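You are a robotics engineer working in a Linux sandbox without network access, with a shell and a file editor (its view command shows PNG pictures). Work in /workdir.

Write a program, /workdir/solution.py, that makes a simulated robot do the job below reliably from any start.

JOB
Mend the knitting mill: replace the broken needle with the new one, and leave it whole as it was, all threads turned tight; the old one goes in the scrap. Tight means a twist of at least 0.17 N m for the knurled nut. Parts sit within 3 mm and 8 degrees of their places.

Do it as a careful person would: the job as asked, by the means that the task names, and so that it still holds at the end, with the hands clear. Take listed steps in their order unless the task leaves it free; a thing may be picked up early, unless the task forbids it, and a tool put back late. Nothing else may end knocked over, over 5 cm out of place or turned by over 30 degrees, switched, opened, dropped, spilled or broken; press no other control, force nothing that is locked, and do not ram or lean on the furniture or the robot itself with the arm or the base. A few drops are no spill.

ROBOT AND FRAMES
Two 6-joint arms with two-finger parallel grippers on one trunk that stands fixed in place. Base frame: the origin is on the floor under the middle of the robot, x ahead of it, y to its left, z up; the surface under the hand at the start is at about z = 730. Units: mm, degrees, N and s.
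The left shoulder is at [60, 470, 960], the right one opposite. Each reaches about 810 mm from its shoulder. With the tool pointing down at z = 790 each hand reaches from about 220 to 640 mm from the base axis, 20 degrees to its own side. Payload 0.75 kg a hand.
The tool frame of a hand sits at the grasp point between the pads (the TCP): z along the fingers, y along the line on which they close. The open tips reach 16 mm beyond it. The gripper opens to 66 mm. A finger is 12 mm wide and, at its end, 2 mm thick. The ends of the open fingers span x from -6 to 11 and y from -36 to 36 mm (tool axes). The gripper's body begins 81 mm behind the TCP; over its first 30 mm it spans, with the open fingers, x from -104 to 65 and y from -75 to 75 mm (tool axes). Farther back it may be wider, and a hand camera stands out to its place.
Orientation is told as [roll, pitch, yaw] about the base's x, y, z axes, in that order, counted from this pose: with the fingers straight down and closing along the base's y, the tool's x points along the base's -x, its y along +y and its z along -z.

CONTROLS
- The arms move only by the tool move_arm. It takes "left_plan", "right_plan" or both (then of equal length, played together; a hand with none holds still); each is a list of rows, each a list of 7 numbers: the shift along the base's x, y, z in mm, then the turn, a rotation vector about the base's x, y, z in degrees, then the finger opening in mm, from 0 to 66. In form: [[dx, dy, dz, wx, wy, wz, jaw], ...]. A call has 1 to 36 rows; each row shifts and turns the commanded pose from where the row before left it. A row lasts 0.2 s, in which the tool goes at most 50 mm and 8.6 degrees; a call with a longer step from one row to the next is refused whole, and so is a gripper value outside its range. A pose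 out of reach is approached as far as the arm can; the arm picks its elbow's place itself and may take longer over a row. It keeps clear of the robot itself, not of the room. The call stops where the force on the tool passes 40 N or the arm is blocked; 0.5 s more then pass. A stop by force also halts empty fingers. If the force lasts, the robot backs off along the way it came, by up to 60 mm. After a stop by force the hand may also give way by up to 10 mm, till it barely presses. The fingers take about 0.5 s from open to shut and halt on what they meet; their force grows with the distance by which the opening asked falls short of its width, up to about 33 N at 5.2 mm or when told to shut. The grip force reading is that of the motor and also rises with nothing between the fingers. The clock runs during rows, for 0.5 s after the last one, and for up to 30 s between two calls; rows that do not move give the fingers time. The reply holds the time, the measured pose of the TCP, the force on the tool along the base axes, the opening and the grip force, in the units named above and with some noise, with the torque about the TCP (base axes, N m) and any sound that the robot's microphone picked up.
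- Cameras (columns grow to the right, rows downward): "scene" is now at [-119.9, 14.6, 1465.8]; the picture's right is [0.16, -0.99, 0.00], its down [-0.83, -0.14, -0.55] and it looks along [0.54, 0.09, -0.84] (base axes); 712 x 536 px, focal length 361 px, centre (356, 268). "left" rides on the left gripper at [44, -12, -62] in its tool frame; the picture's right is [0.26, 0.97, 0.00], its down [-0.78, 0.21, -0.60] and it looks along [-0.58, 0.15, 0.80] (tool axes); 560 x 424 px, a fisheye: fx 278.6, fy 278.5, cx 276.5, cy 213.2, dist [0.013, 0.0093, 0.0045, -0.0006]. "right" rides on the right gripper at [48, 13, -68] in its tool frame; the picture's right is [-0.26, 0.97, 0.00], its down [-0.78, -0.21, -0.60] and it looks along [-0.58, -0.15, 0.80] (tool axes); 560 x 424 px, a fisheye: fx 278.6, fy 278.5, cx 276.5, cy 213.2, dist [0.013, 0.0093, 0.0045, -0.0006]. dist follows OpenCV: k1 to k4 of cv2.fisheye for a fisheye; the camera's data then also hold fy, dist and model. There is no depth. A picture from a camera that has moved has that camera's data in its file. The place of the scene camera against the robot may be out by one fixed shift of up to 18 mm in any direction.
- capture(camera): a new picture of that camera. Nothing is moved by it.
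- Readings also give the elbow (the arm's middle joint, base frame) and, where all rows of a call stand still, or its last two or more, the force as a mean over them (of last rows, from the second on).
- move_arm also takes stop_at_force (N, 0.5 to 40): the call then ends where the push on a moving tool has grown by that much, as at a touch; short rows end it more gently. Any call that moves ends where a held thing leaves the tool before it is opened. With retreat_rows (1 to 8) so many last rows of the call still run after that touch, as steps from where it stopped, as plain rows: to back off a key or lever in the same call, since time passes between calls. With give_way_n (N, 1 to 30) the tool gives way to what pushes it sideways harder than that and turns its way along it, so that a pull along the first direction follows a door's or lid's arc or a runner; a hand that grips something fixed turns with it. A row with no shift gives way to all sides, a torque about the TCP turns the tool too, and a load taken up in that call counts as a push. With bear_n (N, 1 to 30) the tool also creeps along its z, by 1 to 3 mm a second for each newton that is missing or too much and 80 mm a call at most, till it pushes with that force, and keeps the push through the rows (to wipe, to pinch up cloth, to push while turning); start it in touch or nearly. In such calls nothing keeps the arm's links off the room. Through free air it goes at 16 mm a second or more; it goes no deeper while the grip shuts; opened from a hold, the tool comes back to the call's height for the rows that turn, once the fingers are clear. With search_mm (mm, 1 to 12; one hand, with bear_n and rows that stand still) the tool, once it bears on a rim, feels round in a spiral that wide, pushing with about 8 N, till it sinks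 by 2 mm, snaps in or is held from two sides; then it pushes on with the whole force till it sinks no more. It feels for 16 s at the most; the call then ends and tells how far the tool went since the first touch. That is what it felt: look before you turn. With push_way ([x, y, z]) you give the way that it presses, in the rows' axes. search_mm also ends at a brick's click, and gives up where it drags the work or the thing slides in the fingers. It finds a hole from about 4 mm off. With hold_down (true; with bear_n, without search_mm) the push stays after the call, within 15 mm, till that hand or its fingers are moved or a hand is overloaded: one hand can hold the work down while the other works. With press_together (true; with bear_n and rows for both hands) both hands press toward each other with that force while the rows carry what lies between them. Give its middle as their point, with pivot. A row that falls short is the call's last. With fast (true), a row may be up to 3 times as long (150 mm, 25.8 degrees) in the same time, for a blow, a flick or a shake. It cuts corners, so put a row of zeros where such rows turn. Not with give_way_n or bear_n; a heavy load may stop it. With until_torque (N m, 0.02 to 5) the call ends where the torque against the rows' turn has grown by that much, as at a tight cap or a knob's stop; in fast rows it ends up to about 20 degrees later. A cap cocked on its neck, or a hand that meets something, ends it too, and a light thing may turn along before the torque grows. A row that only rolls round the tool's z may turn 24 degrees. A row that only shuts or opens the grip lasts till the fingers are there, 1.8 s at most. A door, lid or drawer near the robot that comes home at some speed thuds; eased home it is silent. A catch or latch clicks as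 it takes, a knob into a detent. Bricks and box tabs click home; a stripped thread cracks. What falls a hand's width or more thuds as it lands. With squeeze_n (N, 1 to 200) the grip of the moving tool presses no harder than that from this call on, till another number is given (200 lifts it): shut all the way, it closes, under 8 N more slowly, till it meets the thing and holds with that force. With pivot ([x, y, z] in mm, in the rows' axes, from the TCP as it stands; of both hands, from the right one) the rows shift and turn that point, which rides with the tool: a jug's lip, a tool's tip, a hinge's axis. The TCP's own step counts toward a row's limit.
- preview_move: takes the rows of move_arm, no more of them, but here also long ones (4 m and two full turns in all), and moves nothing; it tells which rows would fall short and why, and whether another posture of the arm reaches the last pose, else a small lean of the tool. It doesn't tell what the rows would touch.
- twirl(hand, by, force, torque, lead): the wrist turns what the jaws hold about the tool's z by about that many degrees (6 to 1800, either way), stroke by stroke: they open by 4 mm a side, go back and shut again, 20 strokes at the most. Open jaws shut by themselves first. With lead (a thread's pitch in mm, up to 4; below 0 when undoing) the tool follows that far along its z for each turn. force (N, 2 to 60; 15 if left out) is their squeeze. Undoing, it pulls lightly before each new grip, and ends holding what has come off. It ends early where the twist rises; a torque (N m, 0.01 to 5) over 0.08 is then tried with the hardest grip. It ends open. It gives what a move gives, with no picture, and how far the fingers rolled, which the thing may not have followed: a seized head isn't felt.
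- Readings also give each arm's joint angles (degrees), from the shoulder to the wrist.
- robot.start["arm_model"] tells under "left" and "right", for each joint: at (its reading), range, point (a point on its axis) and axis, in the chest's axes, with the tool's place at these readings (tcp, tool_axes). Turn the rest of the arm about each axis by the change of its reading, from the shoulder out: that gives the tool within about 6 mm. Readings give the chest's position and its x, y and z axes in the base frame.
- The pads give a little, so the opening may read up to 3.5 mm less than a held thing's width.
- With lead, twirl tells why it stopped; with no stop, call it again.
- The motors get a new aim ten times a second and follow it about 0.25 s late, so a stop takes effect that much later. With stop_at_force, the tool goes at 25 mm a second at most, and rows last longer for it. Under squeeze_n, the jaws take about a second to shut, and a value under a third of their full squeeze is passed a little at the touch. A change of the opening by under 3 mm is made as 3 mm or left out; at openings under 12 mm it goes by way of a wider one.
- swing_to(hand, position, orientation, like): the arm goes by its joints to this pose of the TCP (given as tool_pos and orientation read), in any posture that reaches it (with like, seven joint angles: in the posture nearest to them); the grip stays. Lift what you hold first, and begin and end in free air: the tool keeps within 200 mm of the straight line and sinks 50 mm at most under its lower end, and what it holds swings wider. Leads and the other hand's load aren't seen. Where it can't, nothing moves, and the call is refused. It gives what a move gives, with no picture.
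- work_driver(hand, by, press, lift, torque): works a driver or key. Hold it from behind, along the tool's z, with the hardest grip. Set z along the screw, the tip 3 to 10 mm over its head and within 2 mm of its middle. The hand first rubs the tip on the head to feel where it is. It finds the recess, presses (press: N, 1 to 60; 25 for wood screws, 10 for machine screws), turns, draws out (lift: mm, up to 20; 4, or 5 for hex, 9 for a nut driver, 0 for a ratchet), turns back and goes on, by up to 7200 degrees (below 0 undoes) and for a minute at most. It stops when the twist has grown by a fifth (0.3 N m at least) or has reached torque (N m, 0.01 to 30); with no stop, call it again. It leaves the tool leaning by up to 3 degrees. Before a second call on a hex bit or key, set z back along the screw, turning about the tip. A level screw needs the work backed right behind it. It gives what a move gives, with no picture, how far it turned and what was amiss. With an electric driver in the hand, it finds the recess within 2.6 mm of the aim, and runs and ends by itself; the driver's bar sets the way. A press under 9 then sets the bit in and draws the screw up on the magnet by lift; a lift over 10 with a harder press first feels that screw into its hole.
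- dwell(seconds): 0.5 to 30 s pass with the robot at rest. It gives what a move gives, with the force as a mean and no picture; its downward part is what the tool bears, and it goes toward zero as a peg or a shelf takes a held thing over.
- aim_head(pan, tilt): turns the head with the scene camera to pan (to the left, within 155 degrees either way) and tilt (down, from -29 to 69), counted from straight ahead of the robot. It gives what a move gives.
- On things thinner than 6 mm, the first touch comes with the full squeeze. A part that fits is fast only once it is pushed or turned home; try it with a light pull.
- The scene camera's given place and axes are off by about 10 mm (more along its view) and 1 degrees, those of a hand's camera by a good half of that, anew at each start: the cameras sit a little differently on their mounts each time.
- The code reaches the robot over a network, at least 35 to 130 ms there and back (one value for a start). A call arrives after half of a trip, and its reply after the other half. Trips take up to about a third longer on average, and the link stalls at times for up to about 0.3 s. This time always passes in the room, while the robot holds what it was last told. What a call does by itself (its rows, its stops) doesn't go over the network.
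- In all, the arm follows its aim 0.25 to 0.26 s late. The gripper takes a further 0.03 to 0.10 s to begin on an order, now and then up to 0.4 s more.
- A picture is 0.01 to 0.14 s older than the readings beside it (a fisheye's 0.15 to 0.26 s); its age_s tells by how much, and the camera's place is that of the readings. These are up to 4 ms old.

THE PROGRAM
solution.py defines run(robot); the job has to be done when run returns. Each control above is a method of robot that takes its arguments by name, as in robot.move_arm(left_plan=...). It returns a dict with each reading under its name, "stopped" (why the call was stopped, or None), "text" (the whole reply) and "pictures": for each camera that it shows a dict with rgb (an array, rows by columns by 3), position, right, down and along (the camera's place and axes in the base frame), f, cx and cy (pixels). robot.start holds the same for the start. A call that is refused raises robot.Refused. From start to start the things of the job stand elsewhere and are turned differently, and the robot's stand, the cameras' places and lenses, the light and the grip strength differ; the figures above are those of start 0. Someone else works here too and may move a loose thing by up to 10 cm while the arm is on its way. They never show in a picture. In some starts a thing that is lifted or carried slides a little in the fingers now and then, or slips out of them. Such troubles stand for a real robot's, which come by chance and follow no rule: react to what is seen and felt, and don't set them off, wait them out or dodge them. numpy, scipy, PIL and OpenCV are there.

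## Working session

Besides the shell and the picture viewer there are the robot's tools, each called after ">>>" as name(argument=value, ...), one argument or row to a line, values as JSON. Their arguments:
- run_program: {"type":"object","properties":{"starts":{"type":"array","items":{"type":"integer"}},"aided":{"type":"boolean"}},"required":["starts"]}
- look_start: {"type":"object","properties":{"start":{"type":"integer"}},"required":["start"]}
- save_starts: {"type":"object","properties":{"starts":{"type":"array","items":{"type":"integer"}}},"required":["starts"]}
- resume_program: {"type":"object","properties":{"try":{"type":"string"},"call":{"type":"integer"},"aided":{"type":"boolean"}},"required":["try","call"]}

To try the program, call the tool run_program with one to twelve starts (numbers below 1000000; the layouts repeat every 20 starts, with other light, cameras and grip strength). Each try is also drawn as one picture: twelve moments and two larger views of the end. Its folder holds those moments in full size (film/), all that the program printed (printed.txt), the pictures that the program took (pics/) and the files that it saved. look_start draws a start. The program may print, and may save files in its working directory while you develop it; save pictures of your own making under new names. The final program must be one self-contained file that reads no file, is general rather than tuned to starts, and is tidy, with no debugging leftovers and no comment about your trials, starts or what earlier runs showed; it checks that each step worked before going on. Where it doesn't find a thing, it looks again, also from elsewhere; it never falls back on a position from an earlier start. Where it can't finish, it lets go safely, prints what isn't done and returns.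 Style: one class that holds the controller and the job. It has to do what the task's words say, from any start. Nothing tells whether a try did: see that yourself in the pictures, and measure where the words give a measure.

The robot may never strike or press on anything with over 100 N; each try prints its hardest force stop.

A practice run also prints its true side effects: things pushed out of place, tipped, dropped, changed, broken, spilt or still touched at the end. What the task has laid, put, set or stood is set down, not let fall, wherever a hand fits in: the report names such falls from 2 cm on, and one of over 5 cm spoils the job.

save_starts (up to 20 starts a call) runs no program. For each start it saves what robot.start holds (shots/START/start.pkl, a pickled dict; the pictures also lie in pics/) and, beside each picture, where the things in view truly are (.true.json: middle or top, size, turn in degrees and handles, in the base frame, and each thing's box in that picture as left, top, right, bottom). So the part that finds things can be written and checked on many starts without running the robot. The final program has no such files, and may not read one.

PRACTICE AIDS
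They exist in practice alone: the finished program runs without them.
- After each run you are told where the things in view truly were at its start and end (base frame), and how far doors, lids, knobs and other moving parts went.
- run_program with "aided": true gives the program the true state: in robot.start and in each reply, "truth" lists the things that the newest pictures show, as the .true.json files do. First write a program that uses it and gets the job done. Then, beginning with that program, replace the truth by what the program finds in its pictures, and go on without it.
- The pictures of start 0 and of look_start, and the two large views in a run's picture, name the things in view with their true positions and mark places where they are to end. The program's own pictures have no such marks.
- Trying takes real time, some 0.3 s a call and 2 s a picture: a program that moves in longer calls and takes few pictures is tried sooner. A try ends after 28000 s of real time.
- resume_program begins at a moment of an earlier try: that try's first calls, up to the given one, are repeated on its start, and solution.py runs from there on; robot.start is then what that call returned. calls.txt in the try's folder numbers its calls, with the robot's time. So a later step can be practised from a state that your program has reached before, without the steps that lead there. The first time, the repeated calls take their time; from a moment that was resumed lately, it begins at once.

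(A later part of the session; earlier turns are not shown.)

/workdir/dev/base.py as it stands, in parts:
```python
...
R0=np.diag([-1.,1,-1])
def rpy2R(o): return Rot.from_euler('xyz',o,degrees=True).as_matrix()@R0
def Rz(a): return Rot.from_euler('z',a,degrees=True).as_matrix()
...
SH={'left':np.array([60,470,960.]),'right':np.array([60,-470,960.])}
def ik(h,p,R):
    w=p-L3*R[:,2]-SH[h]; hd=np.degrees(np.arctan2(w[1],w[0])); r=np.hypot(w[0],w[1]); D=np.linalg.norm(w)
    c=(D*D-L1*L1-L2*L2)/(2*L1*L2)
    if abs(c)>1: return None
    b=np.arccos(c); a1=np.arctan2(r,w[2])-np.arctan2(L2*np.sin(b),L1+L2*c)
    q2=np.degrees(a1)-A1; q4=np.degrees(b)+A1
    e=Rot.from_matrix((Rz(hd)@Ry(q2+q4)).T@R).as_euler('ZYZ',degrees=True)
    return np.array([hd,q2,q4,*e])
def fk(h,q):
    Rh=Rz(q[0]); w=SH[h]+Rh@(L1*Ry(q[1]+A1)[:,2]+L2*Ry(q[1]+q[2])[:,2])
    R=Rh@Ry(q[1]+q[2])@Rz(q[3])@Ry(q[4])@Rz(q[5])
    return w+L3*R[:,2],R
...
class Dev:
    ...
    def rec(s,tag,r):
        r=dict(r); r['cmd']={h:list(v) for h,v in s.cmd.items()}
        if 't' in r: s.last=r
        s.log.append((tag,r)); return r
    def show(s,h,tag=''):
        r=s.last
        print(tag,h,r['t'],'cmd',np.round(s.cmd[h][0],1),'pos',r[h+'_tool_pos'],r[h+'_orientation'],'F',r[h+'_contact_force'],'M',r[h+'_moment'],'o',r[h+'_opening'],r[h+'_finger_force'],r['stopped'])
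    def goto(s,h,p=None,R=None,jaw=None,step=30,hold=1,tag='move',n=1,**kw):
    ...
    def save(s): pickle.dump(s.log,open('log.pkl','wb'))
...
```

```bash
cd /workdir; cat > dev/ident.py <<'EOF'
import sys; sys.path.insert(0,'dev')
from base import *
np.set_printoptions(precision=1,suppress=True,linewidth=200)
log=pickle.load(open('runs/004_start0/log.pkl','rb'))
h='right'; last=None
for t,r in log:
    if 't' in r:
        pc,Rc,_=r['cmd'][h]; p=np.array(r[h+'_tool_pos']); R=rpy2R(r[h+'_orientation'])
        qc=ik(h,pc,Rc); q=ik(h,p,R)
        if last is not None and np.abs(qc-last[0]).max()>1e-6:
            B=Rz(q[0])
            print(r['t'],'q',q[[0,1,2,4]],'dq',(q-last[1])[[0,1,2,4,5]],'err',qc-q,'dp',B.T@(p-pc),'dR',B.T@Rot.from_matrix(R@Rc.T).as_rotvec(degrees=True),'F',B.T@r[h+'_contact_force'])
        last=qc,q
EOF
python3 dev/ident.py | head -44
```

```text
23.5 q [21.8 36.5 95.3 83.7] dq [-14.3  45.2 -20.3   9.3 -19.9] err [ 0.1  1.8 -1.6 -0.2  0.4  0. ] dp [-3.6 -0.2  6.7] dR [ 0.1 -0.6 -0.3] F [-15.    0.5   2.9]
38.4 q [ 35.1  -9.2 115.5  73.9] dq [ 13.4 -46.2  20.8 -10.4  19.1] err [ 0.2 -0.8  1.2 -0.1 -0.6  0.1] dp [ 4.5 -0.9  1.9] dR [ 0.1  0.2 -0.2] F [12.5 -2.   2. ]
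220.0 q [66.3 38.4 52.5 89. ] dq [ 31.2  47.7 -63.   15.2  31.1] err [ 0.   0.3  0.1  0.4 -0.3  0. ] dp [-0.7 -1.5  3.3] dR [-0.4 -0.1 -0. ] F [-26.   -1.6  -6.1]
222.0 q [63.8 42.6 54.9 81.9] dq [-2.5  4.2  2.3 -7.1 -2.5] err [-0.4  0.9 -0.3  0.4  0.1 -0.4] dp [-0.1  2.3  6.5] dR [-0.4 -0.6  0. ] F [5.4 0.3 6.4]
223.9 q [71.5 37.6 68.3 75.8] dq [ 7.7 -5.  13.4 -6.1  7.8] err [-0.1 -1.5 -0.4  0.5  0.2 -0.3] dp [ -3.2  -0.3 -15.7] dR [-0.5  1.7  0. ] F [24.1 -0.7 -1. ]
225.3 q [71.6 35.7 62.  84.4] dq [ 0.1 -1.9 -6.3  8.6  0. ] err [-0.2 -1.7 -1.   0.5  0.6 -0.3] dp [ -2.7   0.4 -21. ] dR [-0.5  2.2  0. ] F [-3.2 -1.7 -7.5]
228.2 q [62.7 34.5 62.6 84.7] dq [ -8.8  -1.2   0.5   0.3 -68.8] err [-0.1 -1.7  0.3 -0.7 -0.4 -0.2] dp [ -0.6   3.3 -13.1] dR [ 0.7  1.8 -0.2] F [-8.7  0.3 -7.5]
230.1 q [62.5 41.4 58.1 81.1] dq [-0.2  6.9 -4.5 -3.6 -0.3] err [-0.   0.6 -0.9 -0.6 -0.3 -0. ] dp [-4.3  2.5  1.5] dR [ 0.6  0.6 -0.1] F [-22.5   0.1  -1.1]
232.1 q [62.6 27.2 85.7 68.8] dq [  0.  -14.2  27.6 -12.3  -0. ] err [ 0.4 -1.8  0.6 -0.7 -0.4  0.4] dp [ -0.5  -0.6 -11.9] dR [ 0.7  1.7 -0.2] F [19.7  0.3 -1.2]
233.5 q [62.5 23.9 80.6 77.6] dq [-0.  -3.3 -5.1  8.8 -0. ] err [ 0.4 -1.7 -0.2 -0.7 -0.2  0.5] dp [ -2.2  -0.8 -15. ] dR [ 0.7  2.2 -0.1] F [-2.5 -0.  -8.8]
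236.3 q [58.6 38.6 52.7 89.8] dq [ -3.9  14.7 -27.9  12.2 -64. ] err [ 0.2 -0.8  1.5 -1.2 -1.8  0.3] dp [-0.9  2.1  0.7] dR [1.2 1.1 0.1] F [-25.8   0.5  -6. ]
238.3 q [61.  43.7 53.1 83.7] dq [ 2.4  5.1  0.4 -6.1  2.1] err [ 0.6 -0.4  1.8 -1.2 -1.9  1. ] dp [ 0.8 -1.6  5.5] dR [1.2 0.4 0.2] F [ 5.3 -0.3  6.2]
240.2 q [53.6 37.3 68.4 77.3] dq [-7.4 -6.4 15.3 -6.4 -7.4] err [ 0.3 -2.8  2.3 -1.2 -2.5  0.7] dp [ -1.    1.5 -13.1] dR [1.2 3.  0.1] F [23.1  0.2 -0.2]
241.6 q [53.6 34.8 62.9 85.5] dq [-0.  -2.4 -5.5  8.2  0.1] err [ 0.3 -2.6  1.  -1.2 -1.7  0.6] dp [ -2.5   1.4 -17.9] dR [1.2 3.3 0.2] F [-3.1 -1.  -7.7]
244.2 q [ 58.3  54.5  23.  104.7] dq [  4.7  19.6 -39.9  19.2 -44.4] err [ 0.3 -4.7  9.3 -0.6 -6.7 -0.3] dp [-0.5 -1.2  1.1] dR [ 0.6  2.2 -0.5] F [-26.6  -0.1  -5.9]
246.2 q [61.2 49.3 47.1 87.6] dq [  2.9  -5.2  24.1 -17.    2.4] err [ 0.3 -3.7  3.5 -0.6 -3.8  0.2] dp [ -4.   -0.8 -17.2] dR [ 0.6  4.  -0.1] F [31.2 -1.2 -0.2]
247.6 q [61.2 49.  38.  97.4] dq [-0.  -0.3 -9.1  9.8 -0. ] err [ 0.3 -3.7  2.7 -0.6 -3.4  0.2] dp [ -4.7  -0.9 -21.7] dR [ 0.6  4.4 -0. ] F [-4.7  0.2 -7.8]
251.7 q [62.2 34.9 61.9 85.1] dq [  1.  -14.1  23.9 -12.4 110.7] err [ 0.4 -2.1  1.  -0.7 -0.8  0.7] dp [  0.7  -1.7 -13.5] dR [0.7 1.9 0.2] F [25.   0.5  1.2]
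253.6 q [62.2 41.4 57.9 81.4] dq [-0.   6.5 -4.  -3.7 -0.1] err [ 0.3  0.6 -0.7 -0.7 -0.6  0.6] dp [-4.5 -0.4  2.5] dR [0.7 0.7 0.2] F [-22.3   0.5  -1.6]
255.6 q [62.4 27.1 85.7 69. ] dq [  0.2 -14.3  27.8 -12.4   0.1] err [ 0.6 -1.7  0.5 -0.7 -0.6  0.9] dp [ -1.3  -2.2 -11.1] dR [0.7 1.8 0.1] F [19.2  0.8 -0.8]
257.0 q [62.4 23.6 81.2 77.5] dq [-0.  -3.4 -4.6  8.5  0.1] err [ 0.6 -1.5 -0.8 -0.7 -0.1  0.8] dp [ -4.2  -2.2 -15.5] dR [0.7 2.3 0.1] F [ 0.1 -2.2 -7.8]
261.0 q [ 66.3  54.2  23.6 103. ] dq [  3.9  30.5 -57.6  25.6 113.8] err [-0.1 -2.7  5.3  1.3 -3.5  0.3] dp [ 0.7 -3.4  0.7] dR [-1.3  0.8  0.1] F [-27.2  -0.4  -5.5]
263.0 q [64.  48.1 49.  85.5] dq [ -2.3  -6.1  25.4 -17.5  -1.7] err [-0.6 -2.2  1.1  1.2 -1.5 -0.8] dp [ -3.6   1.5 -15.6] dR [-1.2  2.6 -0. ] F [30.4  0.1 -1.3]
264.4 q [64.  47.9 38.1 96.2] dq [ -0.1  -0.2 -10.9  10.6  -0.2] err [-0.5 -2.3  2.   1.2 -1.9 -0.6] dp [ -0.9   1.  -12. ] dR [-1.2  2.2 -0.1] F [-14.9   0.3  -7.3]
267.0 q [63.1 49.1 43.5 88.9] dq [-0.9  1.2  5.4 -7.3 48.7] err [-0.3 -1.6  3.4  1.  -3.4  0.1] dp [-0.7 -0.8  2.4] dR [-1.   1.6  0.4] F [-21.6   0.4  -2.3]
268.4 q [ 62.8  50.4  31.4 100. ] dq [ -0.2   1.3 -12.1  11.1   0. ] err [-0.1 -2.5  4.3  1.  -3.7  0.1] dp [-1.  -2.6 -1.7] dR [-1.   1.8  0. ] F [-30.7   0.7  -6.2]
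271.9 q [57.2 19.5 86.  75.5] dq [  -5.6  -30.9   54.6  -24.5 -105.1] err [-0.2 -1.3  0.5  0.6 -0.3 -0.6] dp [ 1.  -0.3 -7.2] dR [-0.6  1.1 -0.2] F [19.6  1.3  1.4]
274.1 q [ 35.1  -9.2 115.7  73.2] dq [-22.1 -28.7  29.6  -2.3 -22.3] err [ 0.2 -0.9  1.1  0.1  0.1 -0. ] dp [ 6.  -1.4  0.9] dR [-0.1 -0.3 -0.2] F [12.2  1.9  2.8]
279.2 q [25.9 28.1 88.2 65.8] dq [  -9.2   37.3  -27.4   -7.4 -159.1] err [ 0.  -0.4  1.4 -0.2 -3.2 -0.2] dp [-3.8  0.5  3.4] dR [ 0.2  2.2 -0.4] F [-9.3  0.2  1.7]
281.2 q [21.2 38.8 81.8 61.9] dq [-4.7 10.6 -6.5 -4.  -4.9] err [-0.1 -0.2  1.4 -0.1 -3.6 -0.2] dp [-4.5  1.5  4.4] dR [ 0.1  2.4 -0.2] F [-16.    0.4   2.8]
282.6 q [21.1 35.8 78.7 69.8] dq [-0.1 -2.9 -3.1  7.9 -0.1] err [ 0.  -2.8  1.7 -0.1 -3.2 -0.2] dp [ -7.    0.3 -15.7] dR [ 0.1  4.3 -0.2] F [-2.9  0.4 -8.1]
285.2 q [25.2 30.  87.8 65.3] dq [ 4.1 -5.8  9.1 -4.5 53.3] err [ 0.7 -2.2  1.8 -1.2 -2.7  1.5] dp [-2.9 -2.3 -9.6] dR [1.1 3.1 0.2] F [19.4 -0.7 -3. ]
287.2 q [19.3 31.6 94.4 55.1] dq [ -5.9   1.6   6.5 -10.2  -5.8] err [ 0.5  0.5  1.1 -1.2 -2.6  1.1] dp [-0.7 -0.5  8.2] dR [ 1.   1.1 -0.1] F [6.3 1.1 3.8]
288.6 q [19.3 27.6 92.3 63.5] dq [-0.  -4.  -2.   8.4  0.1] err [ 0.5 -1.8  0.5 -1.2 -2.2  1. ] dp [ -8.   -0.5 -11.2] dR [ 1.1  3.5 -0.1] F [-3.   1.2 -8.5]
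291.2 q [25.2 27.7 90.3 63.3] dq [ 6.   0.1 -2.  -0.2 56. ] err [ 0.7  0.1 -0.7 -1.5 -0.6  1.2] dp [-6.1 -1.2 -2.7] dR [ 1.3  1.3 -0.2] F [-4.9 -0.6 -1. ]
293.2 q [ 22.5  27.7 104.4  49.1] dq [ -2.7   0.   14.1 -14.2  -3.2] err [ 0.6 -0.6  0.2 -1.6 -0.8  1.5] dp [-2.9 -0.1 -3.2] dR [ 1.2  1.2 -0.1] F [13.4  1.2 -3.4]
294.6 q [ 22.6  21.6 102.4  58.3] dq [ 0.  -6.2 -2.   9.3  0.1] err [ 0.6 -1.2 -0.4 -1.4 -0.7  1.4] dp [ -7.2  -0.  -10.2] dR [1.2 2.3 0.1] F [-2.4 -0.5 -8.6]
297.2 q [25.4 26.7 90.3 62.7] dq [  2.8   5.1 -12.1   4.4  53.3] err [ 0.6  1.  -0.8 -0.5 -0.1  0.9] dp [-2.9 -3.1  4.8] dR [ 0.5 -0.2  0.1] F [-16.7   0.7  -1.3]
299.2 q [ 28.4  26.8 104.4  49. ] dq [  3.    0.1  14.  -13.7   2.9] err [ 0.6  0.4  0.  -0.6 -0.7  1. ] dp [-1.  -2.4  3.3] dR [0.5 0.2 0.1] F [10.1 -0.9  0.3]
300.6 q [ 28.5  21.3 102.   58.4] dq [ 0.  -5.5 -2.4  9.4  0.2] err [ 0.5 -0.8 -0.2 -0.6 -0.7  0.9] dp [-4.9 -1.8 -6.4] dR [0.5 1.6 0. ] F [-1.8 -1.  -9. ]
303.0 q [26.4 26.9 90.  63.1] dq [ -2.    5.6 -12.    4.7  43.5] err [-0.5  0.8 -0.4  0.7 -0.4 -0.7] dp [-2.5  1.7  4.8] dR [-0.6 -0.   0.1] F [-9.   0.8  1.9]
305.0 q [32.2 30.  96.6 52.6] dq [  5.8   3.1   6.6 -10.4   6.1] err [-0.2  1.6 -0.4  0.7 -0.5 -0.7] dp [-0.1 -0.4 11. ] dR [-0.6 -0.7 -0.1] F [ 4.3 -0.7  4.7]
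306.3 q [32.3 26.4 94.3 61.3] dq [ 0.  -3.7 -2.3  8.7  0.1] err [-0.2 -0.9 -0.7  0.7 -0.3 -0.8] dp [ -7.   -0.4 -10.2] dR [-0.6  1.9 -0.2] F [-2.6 -0.  -8.5]
```

```bash
cd /workdir; cat dev/base.py > solution.py; cat >> solution.py <<'EOF'
def run(robot):
    d=Dev(robot); rng=np.random.default_rng(1)
    def swing(h,p):
        d.cmd[h]=[np.array(p,float),R0,66.]
        r=d.rec('swing',robot.swing_to(hand=h,position=p,orientation=[0,0,0])); d.show(h,'swing')
    swing('left',[300,300,1000]); swing('right',[300,-300,1000])
    for h,sg in (('left',1),('right',-1)):
        for k in range(14):
            reach=rng.uniform(360,570); hd=-sg*np.radians(rng.uniform(40,75))
            p=SH[h]+[reach*np.cos(hd),reach*np.sin(hd),rng.uniform(-40,0)]
            d.goto(h,p,Rz(rng.uniform(-60,60)),hold=4) if 0 else d.goto(h,p,Rz(rng.uniform(-60,60))@R0,hold=4,tag='id')
            for j in range(3):
                q=ik(h,*d.cmd[h][:2]); qm=ik(h,np.array(d.last[h+'_tool_pos']),rpy2R(d.last[h+'_orientation']))
                s=rng.choice([-1,1],6) if j!=1 else s
                q2=q+s*([1,4,2,2,2,2] if j!=1 else np.full(6,0.15))
                pp,RR=fk(h,q2)
                if pp[2]>895: d.goto(h,pp,RR,hold=4,tag='id',n=2)
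        swing(h,[300,sg*300,1000])
    r=d.rec('tw',robot.twirl(hand='left',by=-200,lead=-1.0)); print(r['text'])
    r=d.rec('tw',robot.move_arm(left_plan=[[0,0,-5,0,0,0,30]]*5,stop_at_force=3)); print(r['text'])
    d.save()
EOF
```

```text
(no output)
```

>>> run_program(
  starts=[0,9,13],
)

```text
start 0: the program ran to its end; ended at 228 s after 108 calls; force stops 0; side effects: none; picture: runs/005_start0/film.png
truly, at the start (base frame, mm): knitting mill middle [319.0, 18.0, 779.0], turned -95.0 degrees; needle middle [311.0, -35.0, 816.0], turned -95.0 degrees; needle middle [339.0, -30.0, 816.0], turned -65.0 degrees; needle middle [360.0, -12.0, 816.0], turned -35.0 degrees; needle middle [369.0, 14.0, 816.0], turned -5.0 degrees; needle middle [364.0, 42.0, 816.0], turned 25.0 degrees; needle middle [346.0, 63.0, 816.0], turned 55.0 degrees; needle middle [320.0, 72.0, 816.0], turned 85.0 degrees; needle middle [292.0, 67.0, 816.0], turned 115.0 degrees; needle middle [473.0, -269.0, 774.0], turned -82.0 degrees; needle middle [262.0, 23.0, 816.0], turned 175.0 degrees; needle middle [267.0, -5.0, 816.0], turned -155.0 degrees; needle middle [285.0, -26.0, 816.0], turned -125.0 degrees; needle ring middle [315.0, 19.0, 828.0], turned -95.0 degrees; yarn guide middle [397.0, 12.0, 825.0], turned -95.0 degrees; knurled nut middle [323.0, 112.0, 830.0], turned -95.0 degrees
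truly, at the end (base frame, mm): knitting mill middle [319.0, 18.0, 779.0], turned -95.0 degrees; needle middle [311.0, -35.0, 816.0], turned -95.0 degrees; needle middle [339.0, -30.0, 816.0], turned -65.0 degrees; needle middle [360.0, -12.0, 816.0], turned -35.0 degrees; needle middle [369.0, 14.0, 816.0], turned -5.0 degrees; needle middle [364.0, 42.0, 816.0], turned 25.0 degrees; needle middle [346.0, 63.0, 816.0], turned 55.0 degrees; needle middle [320.0, 72.0, 816.0], turned 85.0 degrees; needle middle [292.0, 67.0, 816.0], turned 115.0 degrees; needle middle [473.0, -269.0, 774.0], turned -82.0 degrees; needle middle [262.0, 23.0, 816.0], turned 175.0 degrees; needle middle [267.0, -5.0, 816.0], turned -155.0 degrees; needle middle [285.0, -26.0, 816.0], turned -125.0 degrees; needle ring middle [315.0, 19.0, 828.0], turned -95.0 degrees; yarn guide middle [397.0, 12.0, 825.0], turned -95.0 degrees; knurled nut middle [323.0, 112.0, 830.0], turned -95.0 degrees
swing left 1.6 cmd [ 300.  300. 1000.] pos [300.8, 298.9, 992.0] [1.2, 1.6, 0.0] F [9.9, -7.8, 2.0] M [0.25, 0.22, 0.04] o 65.9 0.1 None
swing right 3.1 cmd [ 300. -300. 1000.] pos [300.8, -298.9, 993.2] [-1.1, 1.2, -0.2] F [10.4, 8.4, 4.1] M [-0.25, 0.2, -0.02] o 65.9 0.1 None
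swing left 110.2 cmd [ 300.  300. 1000.] pos [300.5, 298.5, 991.5] [1.1, 1.5, -0.1] F [10.0, -7.8, 1.7] M [0.21, 0.18, 0.03] o 65.9 0.1 None
swing right 222.0 cmd [ 300. -300. 1000.] pos [301.8, -297.3, 992.4] [-0.9, 0.7, 0.8] F [10.8, 7.9, 1.4] M [0.08, -0.32, 0.05] o 65.9 0.0 None
t: 227.1
left_tool_pos: [299.8, 300.1, 992.0]
left_orientation: [1.0, 1.3, 0.0]
left_contact_force: [6.2, -4.2, -1.4]
left_mean force: [5.86, -4.22, -1.43]
left_moment: [-0.14, -0.23, 0.01]
left_opening: 0.0
left_finger_force: 17.4
left_joint angles: [35.3, -9.5, 0.0, 113.8, 0.0, 77.4, 35.3]
left_elbow: [67.0, 464.9, 1266.0]
right_tool_pos: [301.3, -298.2, 992.5]
right_orientation: [-0.8, 0.8, 0.6]
right_contact_force: [10.6, 7.5, 1.1]
right_mean force: [10.32, 8.12, 1.28]
right_moment: [0.09, -0.35, 0.08]
right_opening: 65.9
right_finger_force: 0.1
right_joint angles: [35.6, -9.5, 0.0, 113.6, -0.2, 77.0, 35.0]
right_elbow: [68.1, -464.9, 1266.1]
chest position: [0.0, -0.1, 960.0]
chest axes: [[1.0, 0.0, 0.0], [0.0, 1.0, 0.0], [0.0, 0.0, 1.0]]
head pan, tilt: [9.4, 56.8]
fingers rolled: 0.0
strokes: 0
stopped: the jaws are shut, and hold nothing
t: 228.2
left_tool_pos: [299.6, 300.0, 988.4]
left_orientation: [0.9, 1.2, 0.0]
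left_contact_force: [-0.3, -0.4, -4.3]
left_moment: [-0.22, -0.3, -0.05]
left_opening: 30.0
left_finger_force: 0.1
left_joint angles: [35.3, -9.5, 0.0, 114.5, 0.0, 76.5, 35.3]
left_elbow: [67.0, 464.9, 1266.0]
right_tool_pos: [301.8, -297.9, 992.5]
right_orientation: [-0.8, 0.6, 0.6]
right_contact_force: [4.1, 3.3, 3.4]
right_moment: [-0.18, 0.26, 0.03]
right_opening: 65.9
right_finger_force: 0.0
right_joint angles: [35.6, -9.5, 0.0, 113.6, -0.2, 76.8, 35.0]
right_elbow: [68.1, -464.9, 1266.1]
left joints allow a turn about the tool's z of: [210.0, -140.0]
chest position: [0.0, -0.1, 960.0]
chest axes: [[1.0, 0.0, 0.0], [0.0, 1.0, 0.0], [0.0, 0.0, 1.0]]
head pan, tilt: [9.4, 56.8]
stopped in row 2 (left hand): the force on the tool changed by as much as was asked; the commanded pose now lies on the row's line, as far along as the tool got

start 9: the program ran to its end; ended at 223 s after 108 calls; force stops 0; side effects: none; picture: runs/005_start9/film.png
truly, at the start (base frame, mm): knitting mill middle [390.0, -6.0, 779.0], turned -75.0 degrees; needle middle [401.0, -60.0, 816.0], turned -75.0 degrees; needle middle [425.0, -46.0, 816.0], turned -45.0 degrees; needle middle [439.0, -21.0, 816.0], turned -15.0 degrees; needle middle [439.0, 7.0, 816.0], turned 15.0 degrees; needle middle [425.0, 31.0, 816.0], turned 45.0 degrees; needle middle [401.0, 45.0, 816.0], turned 75.0 degrees; needle middle [373.0, 45.0, 816.0], turned 105.0 degrees; needle middle [349.0, 31.0, 816.0], turned 135.0 degrees; needle middle [477.0, -222.0, 774.0], turned -79.0 degrees; needle middle [335.0, -21.0, 816.0], turned -165.0 degrees; needle middle [348.0, -45.0, 816.0], turned -135.0 degrees; needle middle [373.0, -59.0, 816.0], turned -105.0 degrees; needle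 ring middle [387.0, -7.0, 828.0], turned -75.0 degrees; yarn guide middle [466.0, 14.0, 825.0], turned -75.0 degrees; knurled nut middle [363.0, 84.0, 830.0], turned -75.0 degrees
truly, at the end (base frame, mm): knitting mill middle [390.0, -6.0, 779.0], turned -75.0 degrees; needle middle [401.0, -60.0, 816.0], turned -75.0 degrees; needle middle [425.0, -46.0, 816.0], turned -45.0 degrees; needle middle [439.0, -21.0, 816.0], turned -15.0 degrees; needle middle [439.0, 7.0, 816.0], turned 15.0 degrees; needle middle [425.0, 31.0, 816.0], turned 45.0 degrees; needle middle [401.0, 45.0, 816.0], turned 75.0 degrees; needle middle [373.0, 45.0, 816.0], turned 105.0 degrees; needle middle [349.0, 31.0, 816.0], turned 135.0 degrees; needle middle [477.0, -222.0, 774.0], turned -79.0 degrees; needle middle [335.0, -21.0, 816.0], turned -165.0 degrees; needle middle [348.0, -45.0, 816.0], turned -135.0 degrees; needle middle [373.0, -59.0, 816.0], turned -105.0 degrees; needle ring middle [387.0, -7.0, 828.0], turned -75.0 degrees; yarn guide middle [466.0, 14.0, 825.0], turned -75.0 degrees; knurled nut middle [363.0, 84.0, 830.0], turned -75.0 degrees
swing left 1.5 cmd [ 300.  300. 1000.] pos [301.3, 298.7, 993.5] [0.8, 1.2, 0.1] F [9.0, -8.2, 3.1] M [0.2, 0.17, 0.04] o 66.0 0.1 None
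swing right 3.0 cmd [ 300. -300. 1000.] pos [301.4, -298.5, 992.8] [-0.9, 1.2, -0.1] F [9.6, 7.2, 3.3] M [-0.09, 0.03, 0.0] o 66.0 0.0 None
swing left 107.6 cmd [ 300.  300. 1000.] pos [301.0, 298.5, 992.7] [0.9, 1.1, 0.1] F [9.2, -8.2, 3.8] M [0.24, 0.17, 0.0] o 66.0 0.1 None
swing right 216.6 cmd [ 300. -300. 1000.] pos [301.8, -297.6, 992.3] [-0.8, 0.9, 0.7] F [9.1, 7.6, 0.9] M [0.16, -0.34, 0.06] o 66.0 0.1 None
t: 221.7
left_tool_pos: [300.1, 299.8, 993.1]
left_orientation: [0.9, 1.2, -0.1]
left_contact_force: [6.6, -5.3, 1.4]
left_mean force: [6.31, -5.61, 0.96]
left_moment: [0.12, -0.04, -0.07]
left_opening: 0.0
left_finger_force: 17.3
left_joint angles: [35.3, -9.6, 0.0, 113.7, 0.0, 77.4, 35.1]
left_elbow: [67.1, 464.7, 1266.1]
right_tool_pos: [301.6, -298.1, 992.2]
right_orientation: [-0.8, 1.0, 0.6]
right_contact_force: [10.5, 7.3, 0.8]
right_mean force: [10.02, 7.87, 0.92]
right_moment: [0.15, -0.39, 0.08]
right_opening: 66.0
right_finger_force: 0.1
right_joint angles: [35.5, -9.3, 0.0, 113.6, -0.1, 77.1, 34.9]
right_elbow: [68.1, -463.8, 1265.8]
chest position: [0.2, -0.0, 960.1]
chest axes: [[1.0, 0.0, 0.0], [0.0, 1.0, 0.0], [0.0, 0.0, 1.0]]
head pan, tilt: [-1.7, 46.1]
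fingers rolled: 0.0
strokes: 0
stopped: the jaws are shut, and hold nothing
t: 222.7
left_tool_pos: [299.8, 300.4, 990.2]
left_orientation: [0.9, 1.2, -0.2]
left_contact_force: [-1.1, -0.1, -4.0]
left_moment: [-0.24, -0.21, 0.02]
left_opening: 30.1
left_finger_force: 0.2
left_joint angles: [35.3, -9.6, 0.0, 114.3, 0.0, 76.8, 35.0]
left_elbow: [67.1, 464.7, 1266.1]
right_tool_pos: [301.5, -298.1, 992.4]
right_orientation: [-0.9, 1.0, 0.6]
right_contact_force: [-1.1, -1.1, -0.6]
right_moment: [-0.02, -0.16, -0.01]
right_opening: 66.0
right_finger_force: 0.0
right_joint angles: [35.5, -9.4, 0.0, 113.5, -0.1, 77.1, 34.9]
right_elbow: [68.1, -463.8, 1265.8]
left joints allow a turn about the tool's z of: [210.0, -140.0]
chest position: [0.2, -0.0, 960.1]
chest axes: [[1.0, 0.0, 0.0], [0.0, 1.0, 0.0], [0.0, 0.0, 1.0]]
head pan, tilt: [-1.7, 46.1]
stopped in row 2 (left hand): the force on the tool changed by as much as was asked; the commanded pose now lies on the row's line, as far along as the tool got

start 13: the program ran to its end; ended at 227 s after 108 calls; force stops 0; side effects: none; picture: runs/005_start13/film.png
truly, at the start (base frame, mm): knitting mill middle [312.0, 84.0, 779.0], turned -93.0 degrees; needle middle [306.0, 30.0, 816.0], turned -93.0 degrees; needle middle [334.0, 36.0, 816.0], turned -63.0 degrees; needle middle [354.0, 55.0, 816.0], turned -33.0 degrees; needle middle [363.0, 82.0, 816.0], turned -3.0 degrees; needle middle [357.0, 109.0, 816.0], turned 27.0 degrees; needle middle [338.0, 130.0, 816.0], turned 57.0 degrees; needle middle [312.0, 138.0, 816.0], turned 87.0 degrees; needle middle [285.0, 132.0, 816.0], turned 117.0 degrees; needle middle [525.0, -206.0, 774.0], turned -95.0 degrees; needle middle [255.0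, 87.0, 816.0], turned 177.0 degrees; needle middle [261.0, 60.0, 816.0], turned -153.0 degrees; needle middle [280.0, 39.0, 816.0], turned -123.0 degrees; needle ring middle [309.0, 84.0, 828.0], turned -93.0 degrees; yarn guide middle [391.0, 80.0, 825.0], turned -93.0 degrees; knurled nut middle [314.0, 178.0, 830.0], turned -93.0 degrees
truly, at the end (base frame, mm): knitting mill middle [312.0, 84.0, 779.0], turned -93.0 degrees; needle middle [306.0, 30.0, 816.0], turned -93.0 degrees; needle middle [334.0, 36.0, 816.0], turned -63.0 degrees; needle middle [354.0, 55.0, 816.0], turned -33.0 degrees; needle middle [363.0, 82.0, 816.0], turned -3.0 degrees; needle middle [357.0, 109.0, 816.0], turned 27.0 degrees; needle middle [338.0, 130.0, 816.0], turned 57.0 degrees; needle middle [312.0, 138.0, 816.0], turned 87.0 degrees; needle middle [285.0, 132.0, 816.0], turned 117.0 degrees; needle middle [525.0, -206.0, 774.0], turned -95.0 degrees; needle middle [255.0, 87.0, 816.0], turned 177.0 degrees; needle middle [261.0, 60.0, 816.0], turned -153.0 degrees; needle middle [280.0, 39.0, 816.0], turned -123.0 degrees; needle ring middle [309.0, 84.0, 828.0], turned -93.0 degrees; yarn guide middle [391.0, 80.0, 825.0], turned -93.0 degrees; knurled nut middle [314.0, 178.0, 830.0], turned -93.0 degrees
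swing left 1.4 cmd [ 300.  300. 1000.] pos [300.6, 298.2, 993.3] [1.0, 1.5, -0.1] F [10.6, -9.1, 3.4] M [0.17, 0.35, 0.03] o 65.9 0.0 None
swing right 3.5 cmd [ 300. -300. 1000.] pos [300.4, -298.0, 992.6] [-0.9, 1.5, -0.2] F [9.8, 8.4, 4.3] M [-0.14, 0.29, -0.04] o 65.9 0.2 None
swing left 109.7 cmd [ 300.  300. 1000.] pos [301.6, 297.4, 992.6] [1.0, 1.0, 0.2] F [10.8, -8.4, 0.9] M [-0.08, -0.29, -0.01] o 65.9 0.0 None
swing right 220.5 cmd [ 300. -300. 1000.] pos [301.8, -297.4, 992.0] [-0.7, 0.9, 0.7] F [10.0, 8.1, 1.9] M [0.13, -0.29, 0.04] o 65.9 0.1 None
t: 225.6
left_tool_pos: [300.4, 299.4, 991.8]
left_orientation: [1.0, 1.2, 0.1]
left_contact_force: [5.6, -4.5, -1.8]
left_mean force: [6.0, -4.24, -1.46]
left_moment: [-0.22, -0.19, 0.04]
left_opening: 0.0
left_finger_force: 19.4
left_joint angles: [35.4, -9.5, 0.0, 113.8, -0.1, 77.3, 35.5]
left_elbow: [67.9, 464.8, 1266.1]
right_tool_pos: [301.6, -298.7, 992.4]
right_orientation: [-0.7, 1.0, 0.4]
right_contact_force: [9.6, 8.5, 1.5]
right_mean force: [9.6, 7.81, 0.8]
right_moment: [0.15, -0.29, 0.02]
right_opening: 65.9
right_finger_force: 0.1
right_joint angles: [35.4, -9.4, 0.0, 113.6, 0.0, 77.0, 34.9]
right_elbow: [68.0, -464.2, 1266.1]
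chest position: [-0.1, -0.1, 960.0]
chest axes: [[1.0, 0.0, 0.0], [0.0, 1.0, 0.0], [0.0, 0.0, 1.0]]
head pan, tilt: [10.0, 54.0]
fingers rolled: 0.0
strokes: 0
stopped: the jaws are shut, and hold nothing
t: 226.7
left_tool_pos: [299.8, 299.8, 989.8]
left_orientation: [1.0, 1.2, 0.1]
left_contact_force: [3.5, -2.0, -0.7]
left_moment: [-0.02, 0.08, 0.0]
left_opening: 30.0
left_finger_force: 0.1
left_joint angles: [35.4, -9.5, 0.0, 114.2, -0.1, 76.9, 35.5]
left_elbow: [67.9, 464.8, 1266.1]
right_tool_pos: [301.9, -298.5, 992.4]
right_orientation: [-0.7, 0.9, 0.4]
right_contact_force: [3.3, 2.3, 3.4]
right_moment: [-0.24, 0.26, -0.01]
right_opening: 65.9
right_finger_force: 0.1
right_joint angles: [35.3, -9.4, 0.0, 113.6, 0.0, 76.9, 34.9]
right_elbow: [68.0, -464.2, 1266.1]
left joints allow a turn about the tool's z of: [210.0, -140.0]
chest position: [-0.1, -0.1, 960.0]
chest axes: [[1.0, 0.0, 0.0], [0.0, 1.0, 0.0], [0.0, 0.0, 1.0]]
head pan, tilt: [10.0, 54.0]
stopped in row 2 (left hand): the force on the tool changed by as much as was asked; the commanded pose now lies on the row's line, as far along as the tool got
```

```bash
cd /workdir; ls runs
```

```text
002_start0
003_start0
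004_start0
005_start0
005_start13
005_start9
```

```bash
cd /workdir && ls -la . dev runs tmp && cat dev/base.py
```

```text
.:
total 40
drwxr-xr-x  8 agent agent 4096 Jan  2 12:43 .
drwxr-xr-x 22 root  root  4096 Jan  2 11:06 ..
drwxr-xr-x  2 agent agent 4096 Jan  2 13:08 dev
drwxr-xr-x  2 agent agent 4096 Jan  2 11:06 pics
drwxr-xr-x  8 agent agent 4096 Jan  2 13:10 runs
drwxr-xr-x 22 agent agent 4096 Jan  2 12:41 shots
-rw-r--r--  1 agent agent 4273 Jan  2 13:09 solution.py
drwxr-xr-x  3 agent agent 4096 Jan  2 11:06 start0
drwxr-xr-x  2 agent agent 4096 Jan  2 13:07 tmp

dev:
total 76
drwxr-xr-x 2 agent agent  4096 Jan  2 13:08 .
drwxr-xr-x 8 agent agent  4096 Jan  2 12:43 ..
-rw-r--r-- 1 agent agent  2671 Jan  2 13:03 ba.py
-rw-r--r-- 1 agent agent  3050 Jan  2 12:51 base.py
-rw-r--r-- 1 agent agent   640 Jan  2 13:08 ident.py
-rw-r--r-- 1 agent agent  2408 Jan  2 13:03 model.py
-rw-r--r-- 1 agent agent  1153 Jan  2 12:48 mont.py
-rw-r--r-- 1 agent agent  1168 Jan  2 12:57 plot.py
-rw-r--r-- 1 agent agent   315 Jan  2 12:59 t1.py
-rw-r--r-- 1 agent agent   952 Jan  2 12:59 t2.py
-rw-r--r-- 1 agent agent  1942 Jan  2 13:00 t3.py
-rw-r--r-- 1 agent agent  1570 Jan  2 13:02 t4.py
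-rw-r--r-- 1 agent agent   833 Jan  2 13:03 t5.py
-rw-r--r-- 1 agent agent   767 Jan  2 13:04 t6.py
-rw-r--r-- 1 agent agent  1245 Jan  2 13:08 t7.py
-rw-r--r-- 1 agent agent 12927 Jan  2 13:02 vis.py

runs:
total 32
drwxr-xr-x 8 agent agent 4096 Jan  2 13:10 .
drwxr-xr-x 8 agent agent 4096 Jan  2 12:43 ..
drwxr-xr-x 4 agent agent 4096 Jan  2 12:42 002_start0
drwxr-xr-x 4 agent agent 4096 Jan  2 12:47 003_start0
drwxr-xr-x 4 agent agent 4096 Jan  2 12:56 004_start0
drwxr-xr-x 4 agent agent 4096 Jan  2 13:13 005_start0
drwxr-xr-x 4 agent agent 4096 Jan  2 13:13 005_start13
drwxr-xr-x 4 agent agent 4096 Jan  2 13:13 005_start9

tmp:
total 43428
drwxr-xr-x 2 agent agent     4096 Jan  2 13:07 .
drwxr-xr-x 8 agent agent     4096 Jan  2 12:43 ..
-rw-r--r-- 1 agent agent  2474009 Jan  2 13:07 a.png
-rw-r--r-- 1 agent agent  3285094 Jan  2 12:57 b.png
-rw-r--r-- 1 agent agent   535973 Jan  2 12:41 c.png
-rw-r--r-- 1 agent agent    22842 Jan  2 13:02 fg.pkl
-rw-r--r-- 1 agent agent  2044956 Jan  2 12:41 m0.png
-rw-r--r-- 1 agent agent  2156231 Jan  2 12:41 m1.png
-rw-r--r-- 1 agent agent 33905282 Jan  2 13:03 mill.pkl
-rw-r--r-- 1 agent agent    18363 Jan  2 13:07 mill2.pkl
import numpy as np, pickle, time
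from scipy.spatial.transform import Rotation as Rot
R0=np.diag([-1.,1,-1])
def rpy2R(o): return Rot.from_euler('xyz',o,degrees=True).as_matrix()@R0
def Rz(a): return Rot.from_euler('z',a,degrees=True).as_matrix()
def Ry(a): return Rot.from_euler('y',a,degrees=True).as_matrix()
def Rv(v): return Rot.from_rotvec(v,degrees=True).as_matrix()
L1,L2,L3,A1=305.94,300.,199.7,11.31
SH={'left':np.array([60,470,960.]),'right':np.array([60,-470,960.])}
def ik(h,p,R):
    w=p-L3*R[:,2]-SH[h]; hd=np.degrees(np.arctan2(w[1],w[0])); r=np.hypot(w[0],w[1]); D=np.linalg.norm(w)
    c=(D*D-L1*L1-L2*L2)/(2*L1*L2)
    if abs(c)>1: return None
    b=np.arccos(c); a1=np.arctan2(r,w[2])-np.arctan2(L2*np.sin(b),L1+L2*c)
    q2=np.degrees(a1)-A1; q4=np.degrees(b)+A1
    e=Rot.from_matrix((Rz(hd)@Ry(q2+q4)).T@R).as_euler('ZYZ',degrees=True)
    return np.array([hd,q2,q4,*e])
def fk(h,q):
    Rh=Rz(q[0]); w=SH[h]+Rh@(L1*Ry(q[1]+A1)[:,2]+L2*Ry(q[1]+q[2])[:,2])
    R=Rh@Ry(q[1]+q[2])@Rz(q[3])@Ry(q[4])@Rz(q[5])
    return w+L3*R[:,2],R
def ok(h,p,R):
    q=ik(h,p,R)
    return q is not None and q[2]>28 and q[1]<66 and 8<q[4]<121 and abs(q[5])<168 and abs(q[3])<120
class Dev:
    def __init__(s,robot):
        s.r=robot; s.log=[]; s.last=robot.start
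        s.cmd={h:[np.array(s.last[h+'_tool_pos']),rpy2R(s.last[h+'_orientation']),66.] for h in('left','right')}
        s.truth=robot.start.get('truth')
    def rec(s,tag,r):
        r=dict(r); r['cmd']={h:list(v) for h,v in s.cmd.items()}
        if 't' in r: s.last=r
        s.log.append((tag,r)); return r
    def show(s,h,tag=''):
        r=s.last
        print(tag,h,r['t'],'cmd',np.round(s.cmd[h][0],1),'pos',r[h+'_tool_pos'],r[h+'_orientation'],'F',r[h+'_contact_force'],'M',r[h+'_moment'],'o',r[h+'_opening'],r[h+'_finger_force'],r['stopped'])
    def goto(s,h,p=None,R=None,jaw=None,step=30,hold=1,tag='move',n=1,**kw):
        p0,Ra,j=s.cmd[h]
        p=p0 if p is None else np.array(p,float); R=Ra if R is None else R; j=j if jaw is None else jaw
        w=Rot.from_matrix(R@Ra.T).as_rotvec(degrees=True); d=p-p0
        n=int(max(n,np.ceil(np.linalg.norm(d)/step),np.ceil(np.linalg.norm(w)/8)))
        if not all(ok(h,p0+d*k/n,Rv(w*k/n)@Ra) for k in range(1,n+1)):
            print('skip',h,p); return None
        rows=[[*(d/n),*(w/n),j]]*n+[[0,0,0,0,0,0,j]]*hold
        rows=[[float(x) for x in r] for r in rows]
        s.cmd[h]=[p,R,j]
        while rows:
            r=s.rec(tag,s.r.move_arm(**{h+'_plan':rows[:36]},**kw)); rows=rows[36:]
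            if r['stopped'] or 'out of reach' in r['text']:
                print('STOP',r['text']); s.cmd[h]=[np.array(r[h+'_tool_pos']),rpy2R(r[h+'_orientation']),j]; break
        return r
    def cap(s,c,tag='cap'):
        r=s.r.capture(camera=c); r=dict(r); r['state']={k:v for k,v in s.last.items() if k not in('pictures','truth','text')}
        s.rec(tag,r); return r['pictures'][c]
    def save(s): pickle.dump(s.log,open('log.pkl','wb'))
    def thing(s,name): return [t for t in s.truth if t['name']==name]
```

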